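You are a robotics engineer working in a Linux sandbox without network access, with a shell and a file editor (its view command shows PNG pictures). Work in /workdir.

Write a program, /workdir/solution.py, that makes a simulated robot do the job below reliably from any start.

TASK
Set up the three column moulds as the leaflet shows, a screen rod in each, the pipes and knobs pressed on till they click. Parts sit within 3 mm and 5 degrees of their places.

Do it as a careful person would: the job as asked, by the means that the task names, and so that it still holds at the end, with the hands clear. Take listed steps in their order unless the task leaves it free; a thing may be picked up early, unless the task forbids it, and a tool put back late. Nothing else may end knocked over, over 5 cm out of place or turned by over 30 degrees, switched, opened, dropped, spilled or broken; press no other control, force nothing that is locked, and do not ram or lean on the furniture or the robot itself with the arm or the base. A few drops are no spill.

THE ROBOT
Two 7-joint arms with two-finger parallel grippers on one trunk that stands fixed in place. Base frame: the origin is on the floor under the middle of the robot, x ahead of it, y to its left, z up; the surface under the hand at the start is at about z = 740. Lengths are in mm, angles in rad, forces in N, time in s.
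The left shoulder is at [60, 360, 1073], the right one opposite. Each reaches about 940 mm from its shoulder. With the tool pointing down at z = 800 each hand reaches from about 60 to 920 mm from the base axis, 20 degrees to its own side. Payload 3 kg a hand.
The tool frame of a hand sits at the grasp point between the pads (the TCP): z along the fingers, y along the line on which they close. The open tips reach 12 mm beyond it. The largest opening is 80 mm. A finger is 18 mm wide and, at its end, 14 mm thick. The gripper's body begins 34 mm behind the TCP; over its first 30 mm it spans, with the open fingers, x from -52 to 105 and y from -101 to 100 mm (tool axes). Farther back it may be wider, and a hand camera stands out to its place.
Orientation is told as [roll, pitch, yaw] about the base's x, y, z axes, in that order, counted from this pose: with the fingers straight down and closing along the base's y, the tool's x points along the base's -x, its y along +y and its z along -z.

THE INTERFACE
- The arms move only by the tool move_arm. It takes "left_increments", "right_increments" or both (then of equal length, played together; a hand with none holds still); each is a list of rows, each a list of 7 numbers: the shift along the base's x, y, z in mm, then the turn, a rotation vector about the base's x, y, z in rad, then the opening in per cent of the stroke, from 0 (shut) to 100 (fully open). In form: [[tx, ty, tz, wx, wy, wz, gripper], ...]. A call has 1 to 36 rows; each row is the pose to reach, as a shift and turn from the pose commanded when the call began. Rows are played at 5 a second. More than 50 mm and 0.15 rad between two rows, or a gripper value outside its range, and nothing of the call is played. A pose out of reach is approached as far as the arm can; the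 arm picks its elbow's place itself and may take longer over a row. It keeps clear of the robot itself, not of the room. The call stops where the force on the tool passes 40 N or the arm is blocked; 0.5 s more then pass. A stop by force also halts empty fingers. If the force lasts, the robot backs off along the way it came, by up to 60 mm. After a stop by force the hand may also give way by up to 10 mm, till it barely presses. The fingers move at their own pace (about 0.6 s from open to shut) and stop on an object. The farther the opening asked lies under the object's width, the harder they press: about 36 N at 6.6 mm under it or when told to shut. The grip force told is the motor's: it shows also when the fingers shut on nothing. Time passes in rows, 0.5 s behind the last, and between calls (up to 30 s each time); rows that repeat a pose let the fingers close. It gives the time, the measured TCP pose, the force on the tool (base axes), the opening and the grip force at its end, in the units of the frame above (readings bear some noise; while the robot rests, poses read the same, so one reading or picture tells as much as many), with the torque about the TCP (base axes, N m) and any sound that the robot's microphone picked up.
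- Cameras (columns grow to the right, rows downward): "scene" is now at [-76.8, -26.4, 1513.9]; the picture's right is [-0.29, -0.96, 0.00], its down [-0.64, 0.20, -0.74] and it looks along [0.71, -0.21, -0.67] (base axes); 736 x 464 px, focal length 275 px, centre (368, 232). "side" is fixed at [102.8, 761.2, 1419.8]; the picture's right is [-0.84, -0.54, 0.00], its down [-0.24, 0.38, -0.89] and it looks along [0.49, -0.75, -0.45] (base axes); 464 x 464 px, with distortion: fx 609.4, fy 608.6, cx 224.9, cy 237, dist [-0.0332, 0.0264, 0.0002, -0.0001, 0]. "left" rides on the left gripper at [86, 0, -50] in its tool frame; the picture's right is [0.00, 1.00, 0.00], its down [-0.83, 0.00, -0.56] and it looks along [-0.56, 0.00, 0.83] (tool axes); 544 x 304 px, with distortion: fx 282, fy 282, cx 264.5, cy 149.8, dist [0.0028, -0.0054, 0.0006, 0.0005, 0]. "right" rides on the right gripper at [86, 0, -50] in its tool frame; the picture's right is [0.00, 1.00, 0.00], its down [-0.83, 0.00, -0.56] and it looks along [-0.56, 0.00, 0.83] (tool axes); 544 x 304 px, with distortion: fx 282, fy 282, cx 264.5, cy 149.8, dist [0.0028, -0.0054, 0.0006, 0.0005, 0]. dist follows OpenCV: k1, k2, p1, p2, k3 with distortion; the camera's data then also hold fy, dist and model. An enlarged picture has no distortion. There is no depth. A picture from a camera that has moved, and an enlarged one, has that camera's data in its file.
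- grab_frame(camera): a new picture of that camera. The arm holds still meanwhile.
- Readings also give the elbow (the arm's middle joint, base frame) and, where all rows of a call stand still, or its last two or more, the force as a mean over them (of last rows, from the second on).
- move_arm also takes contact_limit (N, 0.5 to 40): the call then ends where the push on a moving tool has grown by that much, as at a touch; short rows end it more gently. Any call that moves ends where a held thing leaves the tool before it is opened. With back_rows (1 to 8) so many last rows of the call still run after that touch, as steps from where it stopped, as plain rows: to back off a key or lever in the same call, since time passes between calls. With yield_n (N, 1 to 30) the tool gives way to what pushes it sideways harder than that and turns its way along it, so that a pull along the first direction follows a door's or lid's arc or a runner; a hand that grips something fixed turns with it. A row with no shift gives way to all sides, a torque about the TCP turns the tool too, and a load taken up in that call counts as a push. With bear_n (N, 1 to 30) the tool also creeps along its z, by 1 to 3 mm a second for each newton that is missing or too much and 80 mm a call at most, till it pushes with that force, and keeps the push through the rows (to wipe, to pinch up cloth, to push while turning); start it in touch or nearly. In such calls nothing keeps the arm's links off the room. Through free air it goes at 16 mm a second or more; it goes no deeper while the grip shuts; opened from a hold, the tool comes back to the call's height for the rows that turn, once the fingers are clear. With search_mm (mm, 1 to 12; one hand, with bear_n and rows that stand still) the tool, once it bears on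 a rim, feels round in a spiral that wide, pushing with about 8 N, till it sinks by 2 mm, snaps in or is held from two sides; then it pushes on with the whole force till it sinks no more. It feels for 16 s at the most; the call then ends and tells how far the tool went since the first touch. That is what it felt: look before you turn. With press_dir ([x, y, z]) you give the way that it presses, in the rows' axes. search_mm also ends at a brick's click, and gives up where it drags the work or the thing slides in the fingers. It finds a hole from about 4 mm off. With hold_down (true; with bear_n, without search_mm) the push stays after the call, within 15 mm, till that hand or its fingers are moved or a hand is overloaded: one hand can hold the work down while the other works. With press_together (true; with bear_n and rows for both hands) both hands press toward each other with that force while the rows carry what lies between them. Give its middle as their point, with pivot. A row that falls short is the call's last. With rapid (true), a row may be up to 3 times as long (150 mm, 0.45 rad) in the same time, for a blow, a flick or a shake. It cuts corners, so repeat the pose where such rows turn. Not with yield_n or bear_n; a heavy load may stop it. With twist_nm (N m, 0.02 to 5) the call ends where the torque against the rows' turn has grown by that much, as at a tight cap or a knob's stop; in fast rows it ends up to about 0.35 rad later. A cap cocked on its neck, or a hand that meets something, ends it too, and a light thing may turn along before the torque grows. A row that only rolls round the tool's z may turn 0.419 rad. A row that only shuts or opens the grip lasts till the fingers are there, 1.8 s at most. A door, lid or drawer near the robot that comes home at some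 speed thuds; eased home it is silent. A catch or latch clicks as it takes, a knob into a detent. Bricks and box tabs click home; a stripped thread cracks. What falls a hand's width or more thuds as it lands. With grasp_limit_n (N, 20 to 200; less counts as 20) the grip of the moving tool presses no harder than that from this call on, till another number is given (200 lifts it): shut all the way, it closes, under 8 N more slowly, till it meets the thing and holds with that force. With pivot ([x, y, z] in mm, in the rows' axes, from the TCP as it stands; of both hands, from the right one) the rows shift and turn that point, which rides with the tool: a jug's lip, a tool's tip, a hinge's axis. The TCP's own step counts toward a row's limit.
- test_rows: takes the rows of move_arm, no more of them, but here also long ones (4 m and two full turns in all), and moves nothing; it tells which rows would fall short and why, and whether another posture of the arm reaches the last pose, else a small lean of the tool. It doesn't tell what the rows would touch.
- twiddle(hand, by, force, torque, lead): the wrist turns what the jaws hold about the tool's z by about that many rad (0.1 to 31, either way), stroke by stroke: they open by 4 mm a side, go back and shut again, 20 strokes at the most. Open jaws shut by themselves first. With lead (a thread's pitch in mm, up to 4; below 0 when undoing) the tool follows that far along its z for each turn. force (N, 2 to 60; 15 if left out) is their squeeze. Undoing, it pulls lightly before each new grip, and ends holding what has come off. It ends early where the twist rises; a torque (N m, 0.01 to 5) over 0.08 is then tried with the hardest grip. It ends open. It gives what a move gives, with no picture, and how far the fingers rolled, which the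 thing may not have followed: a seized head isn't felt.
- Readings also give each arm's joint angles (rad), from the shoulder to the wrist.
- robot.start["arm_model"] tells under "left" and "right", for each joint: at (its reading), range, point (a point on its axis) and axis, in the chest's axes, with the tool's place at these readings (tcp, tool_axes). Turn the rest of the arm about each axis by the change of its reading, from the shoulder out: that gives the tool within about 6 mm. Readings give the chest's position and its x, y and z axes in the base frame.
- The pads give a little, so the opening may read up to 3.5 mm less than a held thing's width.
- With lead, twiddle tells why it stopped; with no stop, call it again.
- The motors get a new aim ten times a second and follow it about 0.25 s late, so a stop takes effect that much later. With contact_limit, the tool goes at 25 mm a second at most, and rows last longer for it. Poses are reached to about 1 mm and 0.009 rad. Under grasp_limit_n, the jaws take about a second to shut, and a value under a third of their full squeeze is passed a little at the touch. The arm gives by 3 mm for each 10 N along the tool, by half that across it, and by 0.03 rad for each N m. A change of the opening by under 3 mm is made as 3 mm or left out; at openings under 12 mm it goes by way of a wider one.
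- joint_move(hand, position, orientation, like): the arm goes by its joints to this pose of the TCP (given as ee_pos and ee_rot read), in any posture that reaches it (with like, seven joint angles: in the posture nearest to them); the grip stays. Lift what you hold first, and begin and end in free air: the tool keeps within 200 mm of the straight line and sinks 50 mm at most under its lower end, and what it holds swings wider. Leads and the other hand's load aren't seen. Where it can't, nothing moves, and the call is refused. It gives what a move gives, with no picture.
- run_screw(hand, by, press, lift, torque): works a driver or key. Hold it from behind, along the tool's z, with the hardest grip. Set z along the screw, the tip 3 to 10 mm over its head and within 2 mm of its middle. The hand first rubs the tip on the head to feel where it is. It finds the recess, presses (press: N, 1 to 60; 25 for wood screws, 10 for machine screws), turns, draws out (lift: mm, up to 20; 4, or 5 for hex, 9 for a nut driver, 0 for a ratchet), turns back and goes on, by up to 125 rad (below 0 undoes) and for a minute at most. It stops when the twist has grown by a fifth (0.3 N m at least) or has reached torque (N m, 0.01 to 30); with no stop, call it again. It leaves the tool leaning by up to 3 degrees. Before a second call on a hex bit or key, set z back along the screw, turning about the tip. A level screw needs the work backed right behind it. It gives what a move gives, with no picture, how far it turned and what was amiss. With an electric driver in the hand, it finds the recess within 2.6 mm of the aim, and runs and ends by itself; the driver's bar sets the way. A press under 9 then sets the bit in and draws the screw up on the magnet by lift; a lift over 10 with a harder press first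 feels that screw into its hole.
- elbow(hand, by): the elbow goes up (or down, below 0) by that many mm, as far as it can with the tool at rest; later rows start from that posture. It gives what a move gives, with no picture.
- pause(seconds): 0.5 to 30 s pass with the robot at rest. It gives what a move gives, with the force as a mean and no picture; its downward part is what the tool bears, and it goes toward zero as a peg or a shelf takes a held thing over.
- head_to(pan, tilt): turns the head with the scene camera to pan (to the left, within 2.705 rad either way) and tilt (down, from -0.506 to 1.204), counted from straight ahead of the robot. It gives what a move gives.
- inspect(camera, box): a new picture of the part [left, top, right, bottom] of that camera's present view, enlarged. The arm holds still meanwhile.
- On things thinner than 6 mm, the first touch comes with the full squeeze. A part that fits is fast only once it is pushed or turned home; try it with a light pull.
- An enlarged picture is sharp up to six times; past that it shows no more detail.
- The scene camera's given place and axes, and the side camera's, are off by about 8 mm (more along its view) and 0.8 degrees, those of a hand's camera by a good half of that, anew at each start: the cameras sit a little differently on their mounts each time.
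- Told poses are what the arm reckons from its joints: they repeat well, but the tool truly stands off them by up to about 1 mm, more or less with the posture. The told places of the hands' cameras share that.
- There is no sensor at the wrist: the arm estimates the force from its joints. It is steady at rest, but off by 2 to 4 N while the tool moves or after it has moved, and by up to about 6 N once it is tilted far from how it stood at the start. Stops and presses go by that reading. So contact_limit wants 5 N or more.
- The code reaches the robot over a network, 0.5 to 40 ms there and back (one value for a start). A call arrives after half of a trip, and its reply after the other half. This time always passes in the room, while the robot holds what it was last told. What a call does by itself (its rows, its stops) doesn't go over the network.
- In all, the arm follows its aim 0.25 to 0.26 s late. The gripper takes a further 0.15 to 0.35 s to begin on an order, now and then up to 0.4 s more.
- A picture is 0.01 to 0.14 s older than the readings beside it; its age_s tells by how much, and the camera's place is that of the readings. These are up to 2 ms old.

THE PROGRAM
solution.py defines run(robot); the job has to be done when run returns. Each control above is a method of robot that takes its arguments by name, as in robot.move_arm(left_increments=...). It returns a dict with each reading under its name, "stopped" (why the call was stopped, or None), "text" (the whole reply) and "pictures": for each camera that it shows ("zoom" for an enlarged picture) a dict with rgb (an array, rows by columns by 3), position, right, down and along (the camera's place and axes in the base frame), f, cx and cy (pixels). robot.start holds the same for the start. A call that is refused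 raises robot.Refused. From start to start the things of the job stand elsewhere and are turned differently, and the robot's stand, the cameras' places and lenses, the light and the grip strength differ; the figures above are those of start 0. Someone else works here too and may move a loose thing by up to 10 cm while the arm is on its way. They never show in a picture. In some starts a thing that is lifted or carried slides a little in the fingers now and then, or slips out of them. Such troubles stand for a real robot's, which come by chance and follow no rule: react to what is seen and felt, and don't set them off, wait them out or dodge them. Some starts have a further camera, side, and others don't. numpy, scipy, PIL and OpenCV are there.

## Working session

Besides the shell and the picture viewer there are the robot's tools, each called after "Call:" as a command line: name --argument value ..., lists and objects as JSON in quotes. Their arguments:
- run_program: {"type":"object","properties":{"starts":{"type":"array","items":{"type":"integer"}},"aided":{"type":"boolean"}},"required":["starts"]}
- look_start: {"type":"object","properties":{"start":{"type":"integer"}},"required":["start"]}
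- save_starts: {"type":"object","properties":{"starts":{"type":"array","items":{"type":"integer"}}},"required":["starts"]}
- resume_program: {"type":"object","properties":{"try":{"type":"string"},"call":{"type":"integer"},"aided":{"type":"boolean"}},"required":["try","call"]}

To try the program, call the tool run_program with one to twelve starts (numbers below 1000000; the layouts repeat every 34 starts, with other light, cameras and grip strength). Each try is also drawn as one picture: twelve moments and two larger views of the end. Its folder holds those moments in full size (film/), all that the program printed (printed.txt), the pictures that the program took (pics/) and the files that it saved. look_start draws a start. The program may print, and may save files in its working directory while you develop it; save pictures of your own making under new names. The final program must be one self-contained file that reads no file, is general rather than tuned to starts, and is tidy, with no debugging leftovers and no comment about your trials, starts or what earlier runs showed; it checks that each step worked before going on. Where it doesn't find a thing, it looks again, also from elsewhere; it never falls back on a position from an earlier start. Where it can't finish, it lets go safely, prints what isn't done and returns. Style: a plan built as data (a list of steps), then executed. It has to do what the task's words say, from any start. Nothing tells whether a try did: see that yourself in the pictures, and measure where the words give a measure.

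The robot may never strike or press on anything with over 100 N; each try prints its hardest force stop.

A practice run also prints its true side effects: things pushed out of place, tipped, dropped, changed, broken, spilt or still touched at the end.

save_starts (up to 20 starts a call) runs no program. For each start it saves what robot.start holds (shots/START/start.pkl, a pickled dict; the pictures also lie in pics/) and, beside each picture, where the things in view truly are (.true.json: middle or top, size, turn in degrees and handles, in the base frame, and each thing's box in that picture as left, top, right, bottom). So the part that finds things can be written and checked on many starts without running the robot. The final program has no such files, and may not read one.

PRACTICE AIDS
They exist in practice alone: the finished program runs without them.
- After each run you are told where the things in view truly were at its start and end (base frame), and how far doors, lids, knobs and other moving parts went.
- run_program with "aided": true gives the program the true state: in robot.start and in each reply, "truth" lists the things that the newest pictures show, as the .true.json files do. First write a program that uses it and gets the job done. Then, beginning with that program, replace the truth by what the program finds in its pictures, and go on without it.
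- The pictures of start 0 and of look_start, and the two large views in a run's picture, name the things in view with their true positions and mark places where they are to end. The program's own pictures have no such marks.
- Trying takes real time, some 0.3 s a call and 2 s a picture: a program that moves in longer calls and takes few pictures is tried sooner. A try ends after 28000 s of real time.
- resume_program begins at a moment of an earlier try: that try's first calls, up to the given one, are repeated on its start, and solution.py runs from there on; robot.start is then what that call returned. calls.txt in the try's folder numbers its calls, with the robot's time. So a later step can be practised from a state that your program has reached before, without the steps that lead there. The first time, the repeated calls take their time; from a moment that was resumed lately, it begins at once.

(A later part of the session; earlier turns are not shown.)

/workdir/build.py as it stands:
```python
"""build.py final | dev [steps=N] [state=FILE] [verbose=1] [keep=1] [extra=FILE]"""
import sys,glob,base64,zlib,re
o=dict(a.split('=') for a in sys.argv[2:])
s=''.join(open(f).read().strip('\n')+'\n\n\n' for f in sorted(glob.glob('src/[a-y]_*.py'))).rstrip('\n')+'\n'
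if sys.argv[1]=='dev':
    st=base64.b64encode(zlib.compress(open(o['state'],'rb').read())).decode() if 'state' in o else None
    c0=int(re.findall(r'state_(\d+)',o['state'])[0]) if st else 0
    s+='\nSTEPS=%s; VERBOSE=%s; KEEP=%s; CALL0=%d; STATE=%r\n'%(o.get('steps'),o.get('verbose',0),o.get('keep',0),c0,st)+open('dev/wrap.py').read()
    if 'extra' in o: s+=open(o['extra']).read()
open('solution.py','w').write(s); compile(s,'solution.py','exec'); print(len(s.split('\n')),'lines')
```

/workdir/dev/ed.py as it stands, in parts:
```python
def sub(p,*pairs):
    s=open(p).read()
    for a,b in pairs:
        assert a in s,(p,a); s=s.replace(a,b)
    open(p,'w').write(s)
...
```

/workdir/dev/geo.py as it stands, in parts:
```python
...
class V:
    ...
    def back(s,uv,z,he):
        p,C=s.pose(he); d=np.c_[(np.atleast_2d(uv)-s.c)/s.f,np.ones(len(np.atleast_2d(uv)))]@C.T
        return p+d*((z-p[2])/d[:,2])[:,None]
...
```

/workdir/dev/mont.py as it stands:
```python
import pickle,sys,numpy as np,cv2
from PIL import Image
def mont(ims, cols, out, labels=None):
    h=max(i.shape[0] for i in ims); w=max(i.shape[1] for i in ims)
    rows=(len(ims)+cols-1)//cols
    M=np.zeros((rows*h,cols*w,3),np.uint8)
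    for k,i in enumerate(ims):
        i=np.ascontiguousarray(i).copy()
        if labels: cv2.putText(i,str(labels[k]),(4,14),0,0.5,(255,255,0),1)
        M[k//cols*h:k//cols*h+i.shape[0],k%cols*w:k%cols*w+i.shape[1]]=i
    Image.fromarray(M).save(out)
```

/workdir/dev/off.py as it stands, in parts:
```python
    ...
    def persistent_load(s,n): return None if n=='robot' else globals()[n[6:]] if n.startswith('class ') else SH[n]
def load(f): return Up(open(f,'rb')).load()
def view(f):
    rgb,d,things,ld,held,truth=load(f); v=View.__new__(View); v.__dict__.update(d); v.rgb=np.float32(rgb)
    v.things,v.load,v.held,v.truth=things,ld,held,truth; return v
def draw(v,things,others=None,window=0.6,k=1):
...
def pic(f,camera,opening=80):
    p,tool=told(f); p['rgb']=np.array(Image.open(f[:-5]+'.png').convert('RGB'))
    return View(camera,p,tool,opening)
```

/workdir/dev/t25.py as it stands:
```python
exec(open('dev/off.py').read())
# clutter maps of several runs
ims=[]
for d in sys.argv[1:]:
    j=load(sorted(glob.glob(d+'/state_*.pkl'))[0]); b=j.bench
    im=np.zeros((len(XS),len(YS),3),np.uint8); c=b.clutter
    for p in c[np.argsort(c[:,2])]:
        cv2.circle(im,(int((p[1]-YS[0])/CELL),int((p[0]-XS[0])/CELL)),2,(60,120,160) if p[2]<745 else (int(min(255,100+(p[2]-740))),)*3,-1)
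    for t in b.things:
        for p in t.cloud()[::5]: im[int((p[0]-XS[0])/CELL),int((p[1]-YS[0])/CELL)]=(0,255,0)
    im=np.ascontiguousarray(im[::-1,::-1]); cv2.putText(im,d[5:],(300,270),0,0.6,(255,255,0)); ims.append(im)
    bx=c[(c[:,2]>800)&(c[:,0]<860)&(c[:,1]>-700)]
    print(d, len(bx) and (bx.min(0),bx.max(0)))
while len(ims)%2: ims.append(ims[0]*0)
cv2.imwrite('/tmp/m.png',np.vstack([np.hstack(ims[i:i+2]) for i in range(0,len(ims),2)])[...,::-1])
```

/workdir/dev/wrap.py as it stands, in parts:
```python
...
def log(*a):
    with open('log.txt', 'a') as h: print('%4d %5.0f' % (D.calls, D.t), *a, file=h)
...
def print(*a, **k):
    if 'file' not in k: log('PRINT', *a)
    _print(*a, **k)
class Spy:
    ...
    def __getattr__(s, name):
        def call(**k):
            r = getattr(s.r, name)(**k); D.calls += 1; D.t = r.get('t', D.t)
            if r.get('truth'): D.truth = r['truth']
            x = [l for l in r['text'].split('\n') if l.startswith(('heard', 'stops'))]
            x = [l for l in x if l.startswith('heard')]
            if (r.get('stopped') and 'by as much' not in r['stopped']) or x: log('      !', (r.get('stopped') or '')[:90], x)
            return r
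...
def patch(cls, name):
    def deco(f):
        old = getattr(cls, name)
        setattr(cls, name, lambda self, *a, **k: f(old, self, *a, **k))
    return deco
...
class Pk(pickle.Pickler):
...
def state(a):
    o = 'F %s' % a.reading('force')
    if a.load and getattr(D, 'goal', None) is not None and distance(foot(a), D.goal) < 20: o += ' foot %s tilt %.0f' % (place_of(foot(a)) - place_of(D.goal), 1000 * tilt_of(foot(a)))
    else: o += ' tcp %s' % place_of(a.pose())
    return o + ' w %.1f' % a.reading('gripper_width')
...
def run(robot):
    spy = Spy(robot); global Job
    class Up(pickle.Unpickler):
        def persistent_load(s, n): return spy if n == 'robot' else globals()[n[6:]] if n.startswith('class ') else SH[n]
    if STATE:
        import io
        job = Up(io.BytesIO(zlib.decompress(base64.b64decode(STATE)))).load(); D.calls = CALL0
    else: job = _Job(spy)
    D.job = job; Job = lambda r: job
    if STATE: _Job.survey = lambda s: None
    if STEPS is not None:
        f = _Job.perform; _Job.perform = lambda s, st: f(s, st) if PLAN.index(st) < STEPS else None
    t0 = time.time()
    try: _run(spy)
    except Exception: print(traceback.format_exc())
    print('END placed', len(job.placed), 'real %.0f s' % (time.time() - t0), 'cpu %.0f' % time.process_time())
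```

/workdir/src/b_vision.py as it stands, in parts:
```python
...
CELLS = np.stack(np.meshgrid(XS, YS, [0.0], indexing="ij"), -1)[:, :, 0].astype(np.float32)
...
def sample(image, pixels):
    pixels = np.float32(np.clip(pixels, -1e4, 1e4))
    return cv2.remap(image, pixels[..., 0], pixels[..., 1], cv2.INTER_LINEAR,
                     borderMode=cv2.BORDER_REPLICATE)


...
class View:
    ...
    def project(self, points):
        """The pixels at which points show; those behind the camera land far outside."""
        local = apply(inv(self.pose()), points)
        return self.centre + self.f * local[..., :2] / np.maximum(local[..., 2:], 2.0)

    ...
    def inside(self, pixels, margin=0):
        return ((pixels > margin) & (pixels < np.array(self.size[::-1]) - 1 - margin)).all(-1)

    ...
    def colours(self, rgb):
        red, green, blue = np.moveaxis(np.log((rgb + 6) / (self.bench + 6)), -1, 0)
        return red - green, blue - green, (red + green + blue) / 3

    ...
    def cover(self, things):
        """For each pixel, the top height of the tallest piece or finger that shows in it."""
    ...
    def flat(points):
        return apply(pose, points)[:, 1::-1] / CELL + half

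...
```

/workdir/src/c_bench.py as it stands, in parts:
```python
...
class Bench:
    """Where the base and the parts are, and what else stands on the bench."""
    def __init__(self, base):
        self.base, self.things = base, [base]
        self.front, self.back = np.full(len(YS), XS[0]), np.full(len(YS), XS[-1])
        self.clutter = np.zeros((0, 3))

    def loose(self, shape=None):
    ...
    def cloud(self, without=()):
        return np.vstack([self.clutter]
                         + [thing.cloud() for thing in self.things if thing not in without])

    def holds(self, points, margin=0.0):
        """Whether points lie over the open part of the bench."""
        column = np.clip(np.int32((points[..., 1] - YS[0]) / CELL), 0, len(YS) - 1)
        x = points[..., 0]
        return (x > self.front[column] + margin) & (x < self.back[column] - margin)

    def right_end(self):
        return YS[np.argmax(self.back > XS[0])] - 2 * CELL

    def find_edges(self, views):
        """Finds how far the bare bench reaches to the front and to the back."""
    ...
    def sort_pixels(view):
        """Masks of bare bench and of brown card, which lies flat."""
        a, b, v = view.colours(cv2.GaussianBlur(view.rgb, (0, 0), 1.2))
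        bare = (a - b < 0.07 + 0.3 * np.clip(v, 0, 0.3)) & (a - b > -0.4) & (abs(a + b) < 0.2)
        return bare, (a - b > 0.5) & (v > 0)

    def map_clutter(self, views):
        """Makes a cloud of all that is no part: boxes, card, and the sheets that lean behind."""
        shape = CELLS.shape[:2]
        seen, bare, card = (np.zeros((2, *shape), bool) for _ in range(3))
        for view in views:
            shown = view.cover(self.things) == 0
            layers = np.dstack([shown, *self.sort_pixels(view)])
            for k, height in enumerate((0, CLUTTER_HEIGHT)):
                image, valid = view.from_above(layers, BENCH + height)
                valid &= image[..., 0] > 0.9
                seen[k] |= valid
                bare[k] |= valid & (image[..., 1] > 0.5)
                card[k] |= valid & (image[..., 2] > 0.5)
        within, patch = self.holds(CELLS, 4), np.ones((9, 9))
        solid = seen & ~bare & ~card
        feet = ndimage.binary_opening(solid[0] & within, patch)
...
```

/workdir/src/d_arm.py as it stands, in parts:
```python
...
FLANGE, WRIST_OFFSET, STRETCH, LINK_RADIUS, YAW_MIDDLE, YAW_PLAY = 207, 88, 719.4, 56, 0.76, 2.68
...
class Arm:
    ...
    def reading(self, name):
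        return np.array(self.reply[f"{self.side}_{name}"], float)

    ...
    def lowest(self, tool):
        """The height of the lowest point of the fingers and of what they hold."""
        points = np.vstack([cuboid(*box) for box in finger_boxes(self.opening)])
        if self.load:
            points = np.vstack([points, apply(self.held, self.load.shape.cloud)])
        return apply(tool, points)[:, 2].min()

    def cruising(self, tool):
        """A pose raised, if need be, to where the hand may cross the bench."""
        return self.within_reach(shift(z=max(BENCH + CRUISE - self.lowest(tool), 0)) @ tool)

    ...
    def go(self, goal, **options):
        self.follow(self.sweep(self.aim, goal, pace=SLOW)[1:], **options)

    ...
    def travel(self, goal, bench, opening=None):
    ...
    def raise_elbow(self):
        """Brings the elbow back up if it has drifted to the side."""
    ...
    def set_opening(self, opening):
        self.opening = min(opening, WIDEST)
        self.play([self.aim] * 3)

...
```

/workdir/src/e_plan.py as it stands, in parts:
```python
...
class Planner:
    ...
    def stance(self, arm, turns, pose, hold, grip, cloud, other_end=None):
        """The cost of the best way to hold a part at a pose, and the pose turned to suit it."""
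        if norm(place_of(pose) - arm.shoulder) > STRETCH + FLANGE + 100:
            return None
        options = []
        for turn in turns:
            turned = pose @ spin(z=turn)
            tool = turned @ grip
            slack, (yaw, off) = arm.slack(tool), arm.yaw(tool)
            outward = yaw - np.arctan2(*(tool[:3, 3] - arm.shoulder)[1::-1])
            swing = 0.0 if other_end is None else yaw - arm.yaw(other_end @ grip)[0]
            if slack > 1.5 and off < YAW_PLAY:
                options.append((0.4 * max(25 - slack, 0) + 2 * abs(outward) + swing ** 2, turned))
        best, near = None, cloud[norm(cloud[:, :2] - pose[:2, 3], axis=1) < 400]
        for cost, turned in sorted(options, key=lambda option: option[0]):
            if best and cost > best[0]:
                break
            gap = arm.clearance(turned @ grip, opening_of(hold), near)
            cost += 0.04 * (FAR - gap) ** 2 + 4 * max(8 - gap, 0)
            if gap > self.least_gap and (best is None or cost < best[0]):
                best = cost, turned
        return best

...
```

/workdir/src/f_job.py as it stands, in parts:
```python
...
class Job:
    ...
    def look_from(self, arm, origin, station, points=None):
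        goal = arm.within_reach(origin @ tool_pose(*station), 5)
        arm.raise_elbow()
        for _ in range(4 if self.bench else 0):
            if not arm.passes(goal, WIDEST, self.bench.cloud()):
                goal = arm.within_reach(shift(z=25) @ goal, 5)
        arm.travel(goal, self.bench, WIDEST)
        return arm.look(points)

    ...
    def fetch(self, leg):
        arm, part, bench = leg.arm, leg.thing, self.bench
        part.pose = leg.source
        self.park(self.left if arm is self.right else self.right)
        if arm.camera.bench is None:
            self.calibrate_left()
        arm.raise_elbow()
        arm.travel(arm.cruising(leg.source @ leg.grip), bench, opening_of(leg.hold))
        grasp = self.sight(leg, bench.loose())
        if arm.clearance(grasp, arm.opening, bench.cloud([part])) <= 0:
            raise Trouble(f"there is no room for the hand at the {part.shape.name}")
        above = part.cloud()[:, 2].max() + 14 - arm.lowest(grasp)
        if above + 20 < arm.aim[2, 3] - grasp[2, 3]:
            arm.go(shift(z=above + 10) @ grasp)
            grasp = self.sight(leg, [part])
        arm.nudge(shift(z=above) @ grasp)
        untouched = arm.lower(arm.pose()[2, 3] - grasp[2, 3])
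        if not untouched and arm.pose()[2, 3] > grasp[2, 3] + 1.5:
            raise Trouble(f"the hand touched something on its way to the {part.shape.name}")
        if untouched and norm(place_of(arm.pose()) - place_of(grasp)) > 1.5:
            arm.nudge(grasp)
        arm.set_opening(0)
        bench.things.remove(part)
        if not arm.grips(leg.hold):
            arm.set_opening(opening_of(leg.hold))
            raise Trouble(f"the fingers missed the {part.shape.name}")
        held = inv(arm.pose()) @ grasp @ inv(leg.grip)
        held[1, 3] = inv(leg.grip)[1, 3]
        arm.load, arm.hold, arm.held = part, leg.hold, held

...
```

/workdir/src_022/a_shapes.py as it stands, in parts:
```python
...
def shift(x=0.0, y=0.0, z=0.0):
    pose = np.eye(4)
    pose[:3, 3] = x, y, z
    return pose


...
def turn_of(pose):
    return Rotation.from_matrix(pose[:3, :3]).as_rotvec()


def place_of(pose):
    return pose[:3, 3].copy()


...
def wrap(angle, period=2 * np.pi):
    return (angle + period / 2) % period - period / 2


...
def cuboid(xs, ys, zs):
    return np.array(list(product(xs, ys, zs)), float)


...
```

View /tmp/m.png

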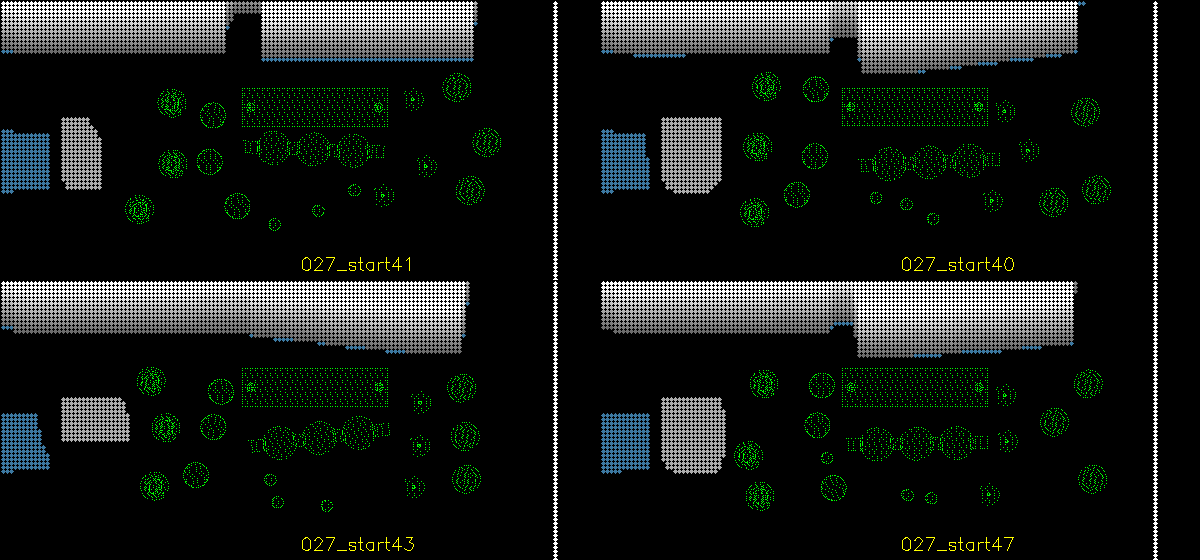

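```bash
cd /workdir && ls runs/027_start41/pics | head -40; cat > dev/t26.py <<'EOF'
exec(open('dev/off.py').read())
def survey(d):
    j=load(sorted(glob.glob(d+'/state_*.pkl'))[0]); cam=j.right.camera
    fs=[f for f in sorted(glob.glob(d+'/pics/*_right.json'))]
    return j,cam,fs
if __name__=='__main__':
  for d in sys.argv[1:]:
    j,cam,fs=survey(d); print([f[-14:] for f in fs[:26]])
EOF
python dev/t26.py runs/027_start41; head -26 runs/027_start41/calls.txt | cut -c1-90
```

```text
000_left.json
000_left.png
000_right.json
000_right.png
000_scene.json
000_scene.png
000_side.json
000_side.png
003_right.json
003_right.png
006_zoom.json
006_zoom.png
008_zoom.json
008_zoom.png
011_zoom.json
011_zoom.png
013_zoom.json
013_zoom.png
016_right.json
016_right.png
018_right.json
018_right.png
020_right.json
020_right.png
023_right.json
023_right.png
025_right.json
025_right.png
027_right.json
027_right.png
030_right.json
030_right.png
032_right.json
032_right.png
039_zoom.json
039_zoom.png
048_zoom.json
048_zoom.png
051_right.json
051_right.png
['000_right.json', '003_right.json', '016_right.json', '018_right.json', '020_right.json', '023_right.json', '025_right.json', '027_right.json', '030_right.json', '032_right.json', '051_right.json', '053_right.json']
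1 2.9 s move_arm
2 4.6 s move_arm
3 4.6 s grab_frame
4 6.9 s move_arm
5 7.0 s inspect
6 10.9 s move_arm
7 10.9 s inspect
8 13.9 s move_arm
9 14.0 s inspect
10 16.9 s move_arm
11 16.9 s inspect
12 19.9 s move_arm
13 19.9 s grab_frame
14 21.5 s move_arm
15 21.5 s grab_frame
16 23.5 s move_arm
17 23.5 s grab_frame
18 25.5 s move_arm
19 25.5 s grab_frame
20 27.3 s move_arm
21 27.3 s grab_frame
22 29.4 s move_arm
23 29.5 s grab_frame
24 40.2 s move_arm
25 40.3 s grab_frame
26 42.4 s move_arm
```

```bash
cd /workdir && cat > dev/t26.py <<'EOF'
exec(open('dev/off.py').read())
def survey(d):
    j=load(sorted(glob.glob(d+'/state_*.pkl'))[0]); cam=j.right.camera
    z=sorted(glob.glob(d+'/pics/*_zoom.json'))[3]
    fs=[f for f in sorted(glob.glob(d+'/pics/*_right.json')) if f[-14:-11]>z[-13:-10]][:6]
    return j,[pic(f,cam) for f in fs]
if __name__=='__main__':
  rows=[]
  for d in sys.argv[1:]:
    j,V=survey(d); r=[]; r2=[]
    for v in V[3:]:
        im=np.uint8(np.clip(v.rgb*1.3,0,255)); bare,card=Bench.sort_pixels(v); m=im.copy(); m[bare]=m[bare]//2+np.uint8([0,100,0])
        r.append(cv2.rotate(im,cv2.ROTATE_180)); r2.append(cv2.rotate(m,cv2.ROTATE_180))
    rows+=[np.hstack(r),np.hstack(r2)]
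  cv2.imwrite('/tmp/m.png',np.vstack(rows)[...,::-1])
EOF
python dev/t26.py runs/027_start41 runs/027_start43
```

```text
(no output)
```

View /tmp/m.png

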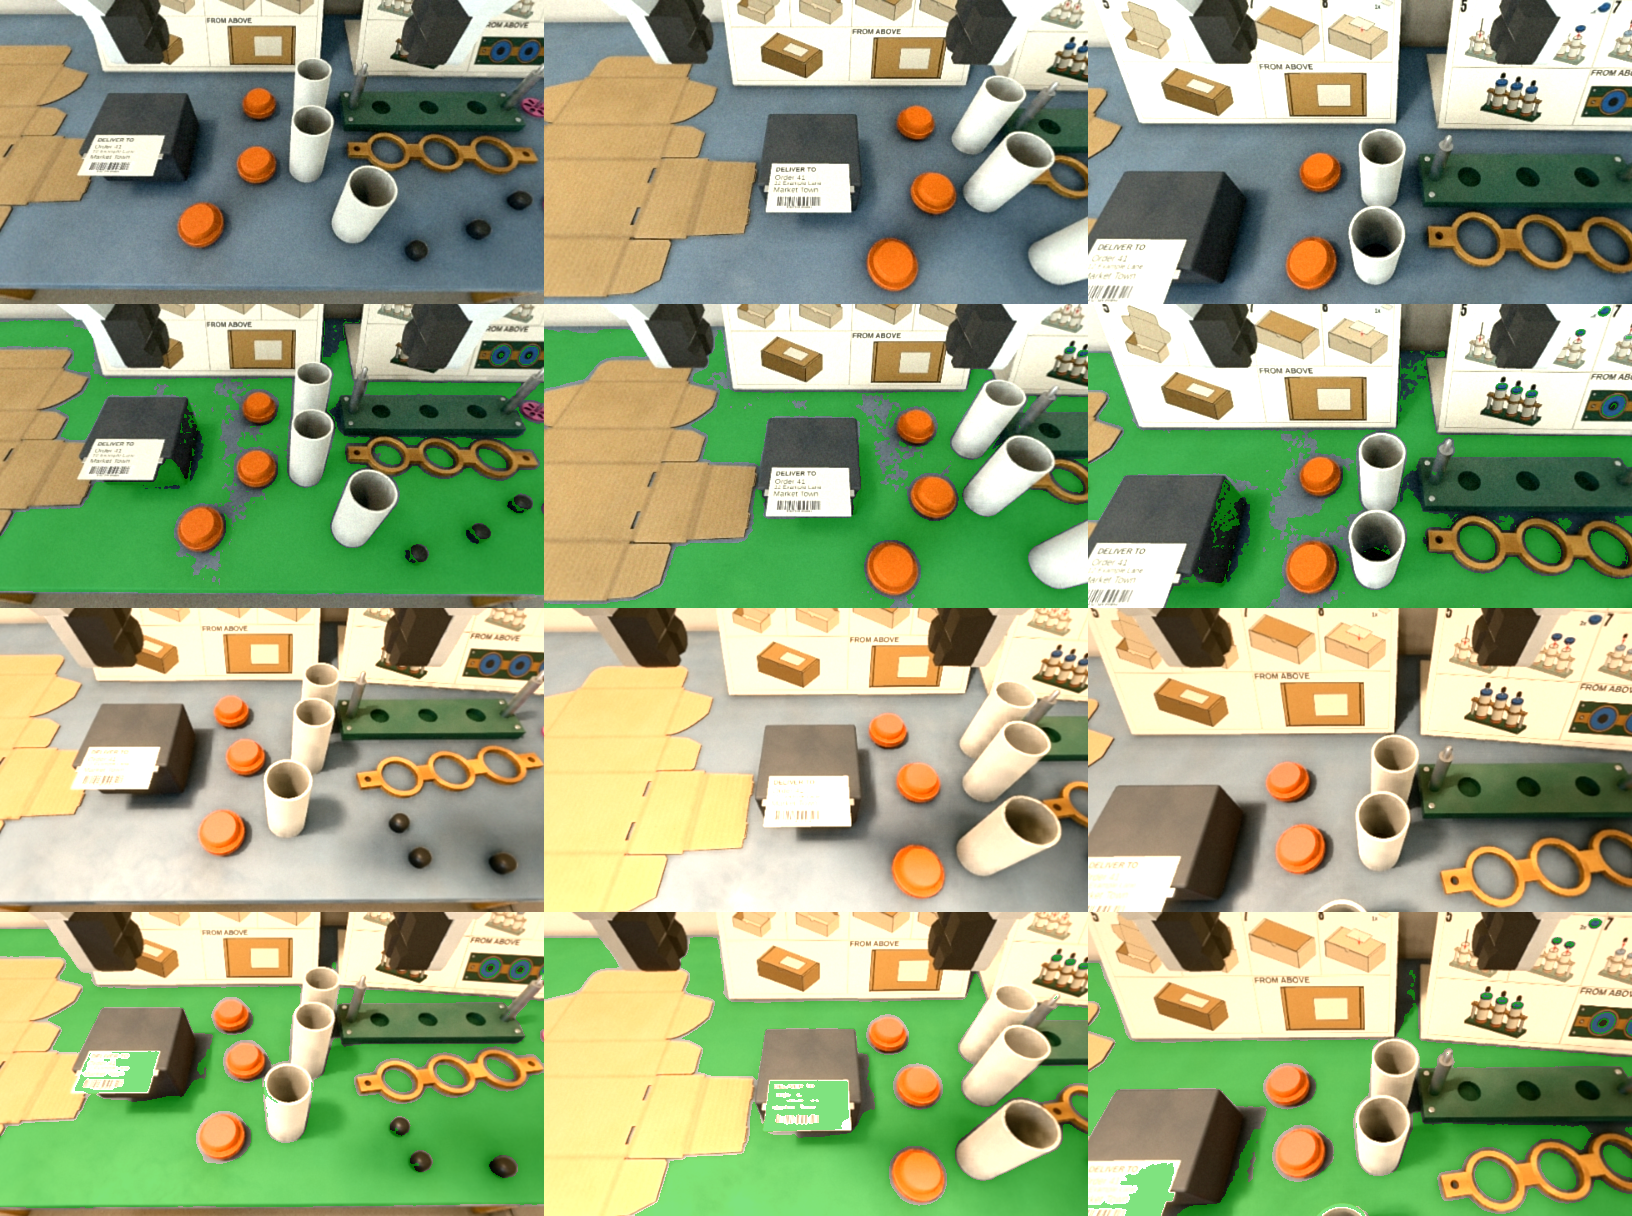

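```bash
cd /workdir && cat > /tmp/t.py <<'EOF'
exec(open('dev/t26.py').read().split("if __name__")[0])
R={'side':cuboid(np.arange(705,790,3),[79],np.arange(746,800,3)),'top':cuboid(np.arange(730,790,3),np.arange(88,185,3),[813]),
   'shadow':cuboid(np.arange(690,800,3),np.arange(62,74,3),[740]),'open':cuboid(np.arange(590,630,3),np.arange(90,200,3),[740]),'label':cuboid(np.arange(665,690,2),np.arange(100,170,3),[812])}
for d in sorted(glob.glob('runs/022_*')+glob.glob('runs/027_*')):
    j,V=survey(d); out=d[5:]+' bench %3d'%V[3].bench.mean()
    for k,P in R.items():
        vs=[];bs=[]
        for v in ([V[5],V[3]] if k!='open' else V[3:5]):
            px=v.project(P); ok=v.inside(px,2)&(sample(v.cover(j.bench.things),px[None])[0]==0)
            a,b,vv=v.colours(sample(cv2.GaussianBlur(v.rgb,(0,0),1.2),px[None])[0]); vs+=list(vv[ok]); bs+=list(sample(np.float32(Bench.sort_pixels(v)[0]),px[None])[0][ok])
        out+=' |%s %5.2f %5.2f b%3.0f'%(k,*np.percentile(vs or [0],[5,95]),100*np.mean(bs or [0]))
    print(out)
EOF
python /tmp/t.py
```

```text
022_start34 bench 152 |side -1.95 -1.44 b  0 |top -0.37 -0.21 b  0 |shadow -1.57 -0.78 b 94 |open  0.08  0.17 b100 |label  0.23  0.46 b  0
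022_start35 bench 133 |side -1.96 -1.38 b  0 |top -0.36 -0.15 b  0 |shadow -1.49 -0.63 b 96 |open  0.13  0.20 b100 |label  0.27  0.53 b  0
022_start36 bench 157 |side -2.08 -1.46 b  0 |top -0.38 -0.20 b  0 |shadow -2.16 -0.96 b  1 |open  0.11  0.18 b100 |label  0.23  0.43 b 26
022_start38 bench 139 |side -1.92 -1.34 b  0 |top -0.37 -0.17 b  0 |shadow -1.81 -0.77 b 98 |open  0.15  0.23 b100 |label  0.33  0.59 b  0
022_start42 bench 112 |side -2.09 -1.18 b  0 |top -0.43 -0.19 b  0 |shadow -1.85 -0.87 b 49 |open  0.11  0.21 b100 |label  0.35  0.79 b  0
022_start44 bench 121 |side -2.02 -1.50 b  0 |top -0.36 -0.15 b  0 |shadow -1.43 -0.51 b 92 |open  0.13  0.25 b100 |label  0.34  0.68 b  0
022_start48 bench 135 |side -2.03 -1.58 b  0 |top -0.41 -0.21 b  0 |shadow -1.96 -0.97 b 85 |open  0.14  0.22 b100 |label  0.29  0.55 b  0
022_start49 bench 135 |side -1.78 -1.37 b  0 |top -0.40 -0.24 b  0 |shadow -1.45 -0.58 b 99 |open  0.12  0.20 b100 |label  0.25  0.55 b  0
022_start50 bench 140 |side -1.91 -1.30 b  0 |top -0.35 -0.14 b  0 |shadow -1.76 -0.57 b 97 |open  0.11  0.23 b100 |label  0.31  0.61 b  0
022_start51 bench 122 |side -1.90 -1.44 b  0 |top -0.35 -0.15 b  0 |shadow -1.93 -0.88 b 42 |open  0.13  0.29 b100 |label  0.33  0.62 b  0
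022_start52 bench 104 |side -1.77 -1.28 b  0 |top -0.55 -0.34 b  0 |shadow -1.14 -0.43 b 85 |open  0.16  0.25 b100 |label  0.44  0.90 b  0
022_start53 bench 133 |side -1.75 -1.28 b  0 |top -0.33 -0.09 b  0 |shadow -1.39 -0.57 b100 |open  0.14  0.24 b100 |label  0.32  0.65 b  0
027_start37 bench 111 |side -1.86 -1.37 b  0 |top -0.39 -0.22 b  0 |shadow -1.77 -0.77 b 83 |open  0.13  0.23 b100 |label  0.34  0.64 b  0
027_start40 bench 105 |side -2.05 -1.59 b  0 |top -0.47 -0.26 b  0 |shadow -1.54 -0.70 b 59 |open  0.10  0.22 b100 |label  0.42  0.79 b  0
027_start41 bench  90 |side -1.90 -1.31 b 23 |top -0.51 -0.24 b  0 |shadow -1.26 -0.35 b 66 |open  0.08  0.17 b100 |label  0.40  0.86 b  0
027_start43 bench 146 |side -1.85 -1.42 b  0 |top -0.40 -0.22 b  0 |shadow -1.83 -0.79 b 38 |open  0.17  0.27 b100 |label  0.25  0.51 b 51
027_start45 bench 135 |side -1.83 -1.35 b  0 |top -0.38 -0.21 b  0 |shadow -1.32 -0.58 b100 |open  0.13  0.20 b100 |label  0.29  0.55 b  0
027_start46 bench 121 |side -1.94 -1.42 b  0 |top -0.43 -0.25 b  0 |shadow -1.90 -0.73 b 30 |open  0.14  0.22 b100 |label  0.35  0.68 b  0
027_start47 bench 135 |side -2.00 -1.50 b  0 |top -0.41 -0.20 b  0 |shadow -1.83 -1.03 b 63 |open  0.15  0.24 b100 |label  0.32  0.63 b  0
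027_start68 bench 124 |side -1.80 -1.39 b  0 |top -0.36 -0.16 b  0 |shadow -1.27 -0.52 b100 |open  0.13  0.22 b100 |label  0.34  0.64 b  0
027_start69 bench 145 |side -1.98 -1.53 b  0 |top -0.40 -0.18 b  0 |shadow -1.80 -0.88 b100 |open  0.14  0.20 b100 |label  0.27  0.53 b  0
027_start70 bench 161 |side -1.89 -1.27 b  0 |top -0.37 -0.19 b  0 |shadow -1.86 -0.67 b 92 |open  0.14  0.19 b100 |label  0.25  0.56 b 20
027_start73 bench 102 |side -1.94 -1.39 b  0 |top -0.45 -0.19 b  0 |shadow -1.71 -0.44 b100 |open  0.13  0.24 b100 |label  0.37  0.85 b  0
027_start82 bench 131 |side -2.01 -1.49 b  0 |top -0.39 -0.22 b  0 |shadow -1.43 -0.59 b 90 |open  0.11  0.20 b100 |label  0.34  0.63 b  0
```

```bash
cd /workdir && cat > /tmp/t.py <<'EOF'
exec(open('dev/t26.py').read().split("if __name__")[0])
R={'label':cuboid(np.arange(668,690,2),np.arange(100,170,3),[812])}
for d in sorted(glob.glob('runs/022_*')+glob.glob('runs/027_*')):
    j,V=survey(d); out=d[5:]+' bench %s'%V[3].bench.round(); L=[];B=[]
    for v in V:
        im=cv2.GaussianBlur(v.rgb,(0,0),1.2); bare=Bench.sort_pixels(v)[0]
        px=v.project(R['label']); ok=v.inside(px,2)&(sample(v.cover(j.bench.things),px[None])[0]==0)&(sample(np.float32(bare),px[None])[0]>.5)
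        L+=list(sample(im,px[None])[0][ok])
        P=CELLS[30:200:2,60:430:2].reshape(-1,3)[::3]+(0,0,740); px=v.project(P)
        ok=v.inside(px,2)&(sample(v.cover(j.bench.things),px[None])[0]==0)&(sample(np.float32(bare),px[None])[0]>.5)&j.bench.holds(P,10)
        B+=list(sample(im,px[None])[0][ok])
    print(out,'bench max',np.percentile(np.max(B,1),[90,99,99.9]),'label-as-bare',len(L),len(L) and np.percentile(np.max(L,1),[5,20,50]))
EOF
python /tmp/t.py
```

```text
022_start34 bench [134. 156. 169.] bench max [162.98 181.21 189.49] label-as-bare 0 0
022_start35 bench [113. 136. 152.] bench max [165.66 183.25 192.87] label-as-bare 0 0
022_start36 bench [150. 162. 161.] bench max [167.73 183.18 189.64] label-as-bare 139 [253.68 254.24 254.55]
022_start38 bench [121. 143. 155.] bench max [157.89 180.4  192.6 ] label-as-bare 0 0
022_start42 bench [ 99. 113. 124.] bench max [126.44 142.3  147.59] label-as-bare 0 0
022_start44 bench [107. 125. 133.] bench max [135.71 152.05 158.82] label-as-bare 0 0
022_start48 bench [126. 138. 142.] bench max [145.37 157.72 163.51] label-as-bare 0 0
022_start49 bench [124. 139. 145.] bench max [149.79 161.01 163.41] label-as-bare 0 0
022_start50 bench [126. 143. 154.] bench max [159.21 169.78 180.71] label-as-bare 0 0
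022_start51 bench [115. 125. 129.] bench max [140.43 157.81 160.2 ] label-as-bare 0 0
022_start52 bench [ 94. 109. 112.] bench max [111.38 130.54 139.57] label-as-bare 0 0
022_start53 bench [117. 135. 147.] bench max [157.24 176.76 184.53] label-as-bare 0 0
027_start37 bench [100. 114. 119.] bench max [136.07 151.75 159.5 ] label-as-bare 0 0
027_start40 bench [ 99. 108. 108.] bench max [109.92 127.27 134.79] label-as-bare 0 0
027_start41 bench [ 78.  93. 101.] bench max [109.2  122.83 126.33] label-as-bare 0 0
027_start43 bench [150. 149. 140.] bench max [156.89 183.34 190.66] label-as-bare 386 [245.39 252.62 254.45]
027_start45 bench [125. 137. 143.] bench max [151.35 167.39 170.85] label-as-bare 0 0
027_start46 bench [113. 125. 127.] bench max [130.55 145.26 155.06] label-as-bare 0 0
027_start47 bench [119. 140. 146.] bench max [153.5  177.67 188.09] label-as-bare 0 0
027_start68 bench [111. 127. 135.] bench max [151.39 176.   188.19] label-as-bare 0 0
027_start69 bench [131. 147. 159.] bench max [163.6  180.8  189.15] label-as-bare 0 0
027_start70 bench [147. 165. 171.] bench max [175.21 198.2  204.48] label-as-bare 129 [253.3  254.31 254.67]
027_start73 bench [ 94. 103. 111.] bench max [118.2  138.17 145.52] label-as-bare 0 0
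027_start82 bench [118. 135. 141.] bench max [140.37 155.79 161.08] label-as-bare 0 0
```

```bash
cd /workdir && cat > /tmp/e4.py <<'EOF'
import sys; sys.path.insert(0,'dev')
from ed import *
sub('src/c_bench.py',
 ('''        """Masks of bare bench and of brown card, which lies flat."""
        a, b, v = view.colours(cv2.GaussianBlur(view.rgb, (0, 0), 1.2))
''','''        """Masks of bare bench, of brown card, which lies flat, and of what is too dark to tell."""
        rgb = cv2.GaussianBlur(view.rgb, (0, 0), 1.2)
        a, b, v = view.colours(rgb)
'''),
 ('return bare, (a - b > 0.5) & (v > 0)','return bare & (rgb.max(2) < 235), (a - b > 0.5) & (v > 0), v < -1.0'),
 ('''            shown = view.cover(self.things) == 0
            layers = np.dstack([shown, *self.sort_pixels(view)])
''','''            *kinds, dark = self.sort_pixels(view)
            layers = np.dstack([(view.cover(self.things) == 0) & ~dark, *kinds])
'''),
 ('''        self.clutter = np.zeros((0, 3))
''','''        self.clutter, self.blocked = np.zeros((0, 3)), []
'''),
 ('''    def right_end(self):''','''    def blocks(self, tool):
        """Whether a tool's pose is much like one that a hand has failed to get to."""
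        return any(norm(place_of(off)) < 12 and norm(turn_of(off)) < 0.3
                   for off in (inv(pose) @ tool for pose in self.blocked))

    def right_end(self):'''))
sub('src/e_plan.py',('if slack > 1.5 and off < YAW_PLAY:','if slack > 1.5 and off < YAW_PLAY and not self.bench.blocks(tool):'))
sub('src/f_job.py',
 ('''        arm.raise_elbow()
        arm.travel(arm.cruising(leg.source''','''        arm.raise_elbow()
        bench.blocked.append(leg.source @ leg.grip)
        arm.travel(arm.cruising(leg.source'''),
 ('''        above = part.cloud()[:, 2].max() + 14 - arm.lowest(grasp)
        if above + 20 < arm.aim[2, 3] - grasp[2, 3]:
            arm.go(shift(z=above + 10) @ grasp)
''','''        above = part.cloud()[:, 2].max() + 24 - arm.lowest(grasp)
        if above + 10 < arm.aim[2, 3] - grasp[2, 3]:
            arm.go(shift(z=above) @ grasp)
'''),
 ('''        arm.set_opening(0)
''','''        bench.blocked.pop()
        arm.set_opening(0)
'''))
sub('dev/off.py',("def load(f): return Up(open(f,'rb')).load()","def load(f):\n    j=Up(open(f,'rb')).load()\n    if hasattr(j,'bench'): j.bench.__dict__.setdefault('blocked',[])\n    return j"))
sub('dev/wrap.py',("D.calls = CALL0","D.calls = CALL0\n        job.bench.__dict__.setdefault('blocked', []); job.__dict__.setdefault('clicked', set())"),
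 ("(r.get('stopped') or '')[:90], x)","(r.get('stopped') or '')[:400], x, *([r['text'][:1200]] if 'its limit' in (r.get('stopped') or '') else []))"))
EOF
python /tmp/e4.py; cat > dev/t27.py <<'EOF'
exec(open('dev/t26.py').read().split("if __name__")[0])
from multiprocessing import Pool
def one(d):
    j,V=survey(d); b=j.bench; old=(b.back.copy(),b.front.copy()); b.find_edges(V); b.map_clutter(V); c=b.clutter
    bx=c[(c[:,2]>800)&(c[:,0]<860)&(c[:,1]>-700)&(c[:,1]<290)]
    return '%s %s %s n=%d back %.0f front %.0f'%(d,bx.min(0)[:2],bx.max(0)[:2],(bx[:,2]>810).sum(),abs(b.back-old[0])[80:500].max(),abs(b.front-old[1])[80:500].max())
with Pool(2) as p: print('\n'.join(p.map(one,sorted(glob.glob('runs/012_*/')+glob.glob('runs/022_*')+glob.glob('runs/027_*'))[-24:])))
EOF
python dev/t27.py; grep "== STEP 6" runs/027_start47/log.txt;  grep "fetch right yoke" runs/027_start47/log.txt
```

```text
runs/022_start34 [ 656. -584.] [856. 192.] n=312 back 156 front 0
runs/022_start35 [ 656. -608.] [856. 192.] n=290 back 142 front 0
runs/022_start36 [ 656. -616.] [856. 192.] n=396 back 168 front 0
runs/022_start38 [ 656. -472.] [856. 192.] n=356 back 152 front 0
runs/022_start42 [ 656. -368.] [856. 192.] n=312 back 150 front 24
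runs/022_start44 [ 656. -336.] [856. 192.] n=283 back 140 front 0
runs/022_start48 [656.  80.] [800. 192.] n=276 back 134 front 0
runs/022_start49 [ 656. -368.] [856. 192.] n=325 back 148 front 0
runs/022_start50 [656.  80.] [800. 192.] n=275 back 136 front 0
runs/022_start51 [656.  80.] [800. 192.] n=277 back 120 front 0
runs/022_start52 [648.  80.] [856. 216.] n=346 back 114 front 0
runs/022_start53 [656.  72.] [800. 192.] n=282 back 128 front 2
runs/027_start37 [ 656. -584.] [856. 192.] n=420 back 168 front 0
runs/027_start40 [ 656. -360.] [856. 192.] n=295 back 146 front 0
runs/027_start41 [664.  72.] [800. 192.] n=267 back 120 front 0
runs/027_start43 [ 664. -592.] [856. 192.] n=315 back 146 front 2
runs/027_start45 [ 656. -624.] [856. 192.] n=306 back 146 front 2
runs/027_start46 [ 648. -464.] [856. 192.] n=331 back 150 front 0
runs/027_start47 [ 656. -488.] [856. 192.] n=339 back 154 front 2
runs/027_start68 [ 656. -600.] [856. 192.] n=336 back 158 front 2
runs/027_start69 [656.  80.] [800. 192.] n=276 back 140 front 2
runs/027_start70 [ 656. -584.] [856. 192.] n=376 back 170 front 0
runs/027_start73 [656.  72.] [800. 192.] n=285 back 138 front 0
runs/027_start82 [656.  80.] [800. 192.] n=279 back 136 front 0
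 145   207 == STEP 6 yoke 0
 145   207 fetch right yoke [ 712.47 -314.17] lean 0.00 hold 31 0.0 [696. -64.] cost 108
 158   229 fetch right yoke [696. -64.] lean 0.00 hold 66 0.0 final cost 52
```

```bash
cd /workdir && sed -i 's/b.find_edges(V)/b.clutter=np.zeros((0,3)); b.find_edges(V)/' dev/t27.py && python dev/t27.py; cat > /tmp/x.py <<'EOF'

@patch(Arm, 'set_opening')
def _(old, s, o):
    log('   opening', o, state(s), s.reading('ft_torque')); old(s, o); log('   opened', state(s), s.reading('ft_torque'))
EOF
python build.py dev extra=/tmp/x.py state=runs/027_start47/state_0145.pkl steps=7
```

```text
runs/022_start34 [656.  80.] [800. 192.] n=276 back 0 front 0
runs/022_start35 [656.  80.] [800. 192.] n=277 back 0 front 0
runs/022_start36 [656.  64.] [800. 192.] n=293 back 0 front 0
runs/022_start38 [656.  72.] [800. 192.] n=289 back 0 front 0
runs/022_start42 [656.  80.] [800. 192.] n=274 back 0 front 0
runs/022_start44 [656.  80.] [800. 192.] n=277 back 0 front 0
runs/022_start48 [656.  80.] [800. 192.] n=276 back 0 front 0
runs/022_start49 [656.  72.] [800. 192.] n=287 back 0 front 0
runs/022_start50 [656.  80.] [800. 192.] n=275 back 0 front 0
runs/022_start51 [656.  80.] [800. 192.] n=277 back 0 front 0
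runs/022_start52 [648.  80.] [856. 288.] n=1352 back 0 front 0
runs/022_start53 [656.  72.] [800. 192.] n=282 back 0 front 0
runs/027_start37 [656.  72.] [800. 192.] n=290 back 0 front 0
runs/027_start40 [656.  80.] [800. 192.] n=276 back 0 front 0
runs/027_start41 [664.  72.] [800. 192.] n=267 back 0 front 0
runs/027_start43 [664.  72.] [800. 192.] n=265 back 0 front 0
runs/027_start45 [656.  80.] [800. 192.] n=279 back 0 front 0
runs/027_start46 [648.  72.] [800. 192.] n=291 back 0 front 0
runs/027_start47 [656.  72.] [800. 192.] n=286 back 0 front 0
runs/027_start68 [656.  80.] [800. 192.] n=276 back 0 front 0
runs/027_start69 [656.  80.] [800. 192.] n=276 back 0 front 0
runs/027_start70 [656.  72.] [800. 192.] n=284 back 0 front 0
runs/027_start73 [656.  72.] [800. 192.] n=285 back 0 front 0
runs/027_start82 [656.  80.] [800. 192.] n=279 back 0 front 0
1933 lines
```

Call:
resume_program --try "027_start47" --call 145 --aided true

```text
start 47: the program ran to its end; ended at 264 s after 32 calls; force stops 0; side effects: none; picture: runs/028_start47/film.png
truly, at the start (base frame, mm): foot bung middle [607.0, 0.0, 757.0], turned -82.0 degrees; flower screen rod middle [611.0, -457.0, 811.0], turned -59.0 degrees; guide lid middle [641.0, -665.0, 750.0], turned -90.0 degrees; foot bung middle [689.0, 22.0, 757.0], turned -81.0 degrees; flower screen rod middle [717.0, -493.0, 811.0], turned -91.0 degrees; guide lid middle [755.0, -588.0, 750.0], turned -82.0 degrees; foot bung middle [831.0, -8.0, 757.0], turned -123.0 degrees; flower screen rod middle [808.0, -490.0, 811.0], turned -105.0 degrees; guide lid middle [832.0, -656.0, 750.0], turned -88.0 degrees; pipe yoke middle [712.0, -313.0, 745.0], turned -89.0 degrees; mould pipe middle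 [624.0, -147.0, 795.0], turned 9.0 degrees; pull knob middle [685.0, -134.0, 751.0], turned 23.0 degrees; mould pipe middle [749.0, -115.0, 795.0], turned 1.0 degrees; pull knob middle [610.0, -295.0, 751.0], turned -9.0 degrees; mould pipe middle [828.0, -124.0, 795.0], turned 0.0 degrees; pull knob middle [604.0, -342.0, 751.0], turned 31.0 degrees
truly, at the end (base frame, mm): foot bung middle [825.0, -231.0, 765.0], turned -86.0 degrees; flower screen rod middle [611.0, -457.0, 811.0], turned -59.0 degrees; guide lid middle [641.0, -665.0, 750.0], turned -90.0 degrees; foot bung middle [825.0, -310.0, 765.0], turned -111.0 degrees; flower screen rod middle [717.0, -493.0, 811.0], turned -91.0 degrees; guide lid middle [755.0, -588.0, 750.0], turned -82.0 degrees; foot bung middle [825.0, -389.0, 765.0], turned -148.0 degrees; flower screen rod middle [808.0, -490.0, 811.0], turned -105.0 degrees; guide lid middle [832.0, -656.0, 750.0], turned -88.0 degrees; pipe yoke middle [825.0, -310.0, 835.0], turned -90.0 degrees; mould pipe middle [825.0, -231.0, 825.0], turned 33.0 degrees; pull knob middle [685.0, -134.0, 751.0], turned 23.0 degrees; mould pipe middle [825.0, -310.0, 825.0], turned 74.0 degrees; pull knob middle [610.0, -295.0, 751.0], turned -9.0 degrees; mould pipe middle [825.0, -389.0, 825.0], turned 4.0 degrees; pull knob middle [604.0, -342.0, 751.0], turned 31.0 degrees
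Not done: the rod at +80 mm along the base.
Not done: the rod at +0 mm along the base.
Not done: the rod at -80 mm along the base.
Not done: the lid at +80 mm along the base.
Not done: the lid at +0 mm along the base.
Not done: the lid at -80 mm along the base.
Not done: the knob at +80 mm along the base.
Not done: the knob at +0 mm along the base.
Not done: the knob at -80 mm along the base.
END placed 7 real 86 s cpu 2
```

```bash
cd /workdir; cut -c1-200 runs/028_start47/log.txt | head -24; grep -c blocked src/*.py; python dev/t25.py runs/022_start52 runs/027_start41; grep -B3 -A3 '!.*its limit' runs/022_start42/log.txt runs/022_start51/log.txt -h | cut -c1-170
```

```text
 145     0 == STEP 6 yoke 0
 145     0 fetch right yoke [ 712.47 -314.17] lean 0.00 hold 31 0.0 [696. -64.] cost 108
 147   211    sight [0.33 0.88] 0.99 0.85 true[712.0, -313.0, 745.0] tilt 0 d=[ 0.8  -0.28  0.  ]
 149   213    sight [0.82 0.12] 0.69 0.85 true[712.0, -313.0, 745.0] tilt 0 d=[ 1.62 -0.16  0.  ]
 151   216    lower True F [-0.5  0.5  0.9] tcp [ 714.1  -353.33  754.27] w 48.7
 151   216    opening 0 F [-0.5  0.5  0.9] tcp [ 714.1  -353.33  754.27] w 48.7 [-0.04 -0.12  0.3 ]
 152   218    opened F [-1.  -0.7  1.1] tcp [ 714.   -352.33  754.37] w 29.4 [-0.1  -0.18  0.11]
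 152   218    held [-0.28  0.03 -0.13] [2. 2. 2.] w 29.4 grip 33.0
 154   223    inhand [-0.07  0.96  0.66] [9. 4. 4.] 0.49 0.98 true[696.0, -63.0, 777.0] tilt 0 d=[ 0.28 -0.18  0.86]
 156   226    lower True F [-0.7  0.6  2.5] tcp [660.9  -84.03 754.57] w 29.4
 156   226    let go F [-0.7  0.6  2.5] tcp [660.9  -84.03 754.57] w 29.4
 156   226    opening 49 F [-0.7  0.6  2.5] tcp [660.9  -84.03 754.57] w 29.4 [ 0.16 -0.07  0.2 ]
 157   227    opened F [-0.1  0.2  3.2] tcp [661.   -84.03 754.17] w 48.7 [0.05 0.12 0.  ]
 158   230 fetch right yoke [696. -64.] lean 0.00 hold 66 0.0 final cost 52
 160   234    sight [-0.15  1.2 ] 0.71 0.75 true[695.0, -63.0, 745.0] tilt 0 d=[0.85 0.2  0.  ]
 162   236    sight [0.02 0.29] 0.62 0.87 true[695.0, -63.0, 745.0] tilt 0 d=[0.87 0.49 0.  ]
 164   239    lower True F [-0.8  1.   1.1] tcp [696.4  -62.53 754.17] w 79.7
 164   239    opening 0 F [-0.8  1.   1.1] tcp [696.4  -62.53 754.17] w 79.7 [-0.11 -0.26  0.35]
 165   240    opened F [0.4 0.6 0.6] tcp [696.3  -63.03 754.17] w 63.5 [ 0.06 -0.07  0.05]
 165   240    held [ 0.11  0.04 -0.33] [ 3. -2. -3.] w 63.5 grip 32.7
 167   245    inhand [-0.53 -0.76  0.8 ] [-3. -1. -1.] 0.35 0.95 true[825.0, -312.0, 910.0] tilt 0 d=[-0.23  0.5   1.2 ]
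 167   245    aim [-1.08  0.91  0.2 ] ['0.23 1.00', '0.34 0.68', '0.38 0.52']
 171   249    lined F [-1.   0.9 -0.3] foot [-0.05 -0.67 52.81] tilt 5 w 63.5
 172   255    thread True dT [ 0.19  0.04 -0.16] dF [ 0.3 -1.3 -1.2] F [-0.7 -0.4 -1.5] foot [ 0.29 -0.52 41.8 ] tilt 1 w 63.5
src/a_shapes.py:0
src/b_vision.py:0
src/c_bench.py:2
src/d_arm.py:0
src/e_plan.py:0
src/f_job.py:2
runs/022_start52 (array([656.,  80., 804.]), array([ 856.,  312., 1036.]))
runs/027_start41 (array([664., 120., 804.]), array([800., 192., 812.]))
 180   263    inhand [-0.36  0.12  0.14] [ 0. 10. -1.] 0.51 1.00 true[671.0, -135.0, 777.0] tilt 0 d=[ 0.45 -0.78  0.54]
 182   266    lower True F [-0.5 -1.2  4.9] tcp [672.8 -95.7 753.9] w 29.3
 182   266    let go F [-0.5 -1.2  4.9] tcp [672.8 -95.7 753.9] w 29.3
 183   267       ! stopped in row 1 (right hand): the force on the tool passed its limit at 40 N (the reading []
 184   269 fetch right yoke [ 672. -136.] lean 0.00 hold 66 0.0 final cost 53
 186   273    sight [0.59 0.69] 0.71 0.76 true[673.0, -135.0, 745.0] tilt 0 d=[-0.41 -0.31  0.  ]
 188   275    sight [-0.08  0.24] 0.47 0.93 true[673.0, -135.0, 745.0] tilt 0 d=[-0.5  -0.06  0.  ]
--
 173   260    inhand [0.32 0.52 0.33] [ 0. 11.  9.] 0.51 0.98 true[672.0, -279.0, 778.0] tilt 0 d=[ 0.41 -0.28 -0.45]
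 175   262    lower True F [1.  0.4 1.8] tcp [ 672.2  -240.54  753.63] w 29.4
 175   262    let go F [1.  0.4 1.8] tcp [ 672.2  -240.54  753.63] w 29.4
 176   263       ! stopped in row 1 (right hand): the force on the tool passed its limit at 40 N (the reading []
 177   266 fetch right yoke [ 672. -280.] lean 0.00 hold 66 0.0 final cost 54
 179   269    sight [-0.25 -0.03] 0.72 0.74 true[673.0, -280.0, 745.0] tilt 0 d=[-1.25 -0.03  0.  ]
 181   271    sight [-0.02 -0.39] 0.63 0.86 true[673.0, -280.0, 745.0] tilt 0 d=[-1.27 -0.42  0.  ]
```

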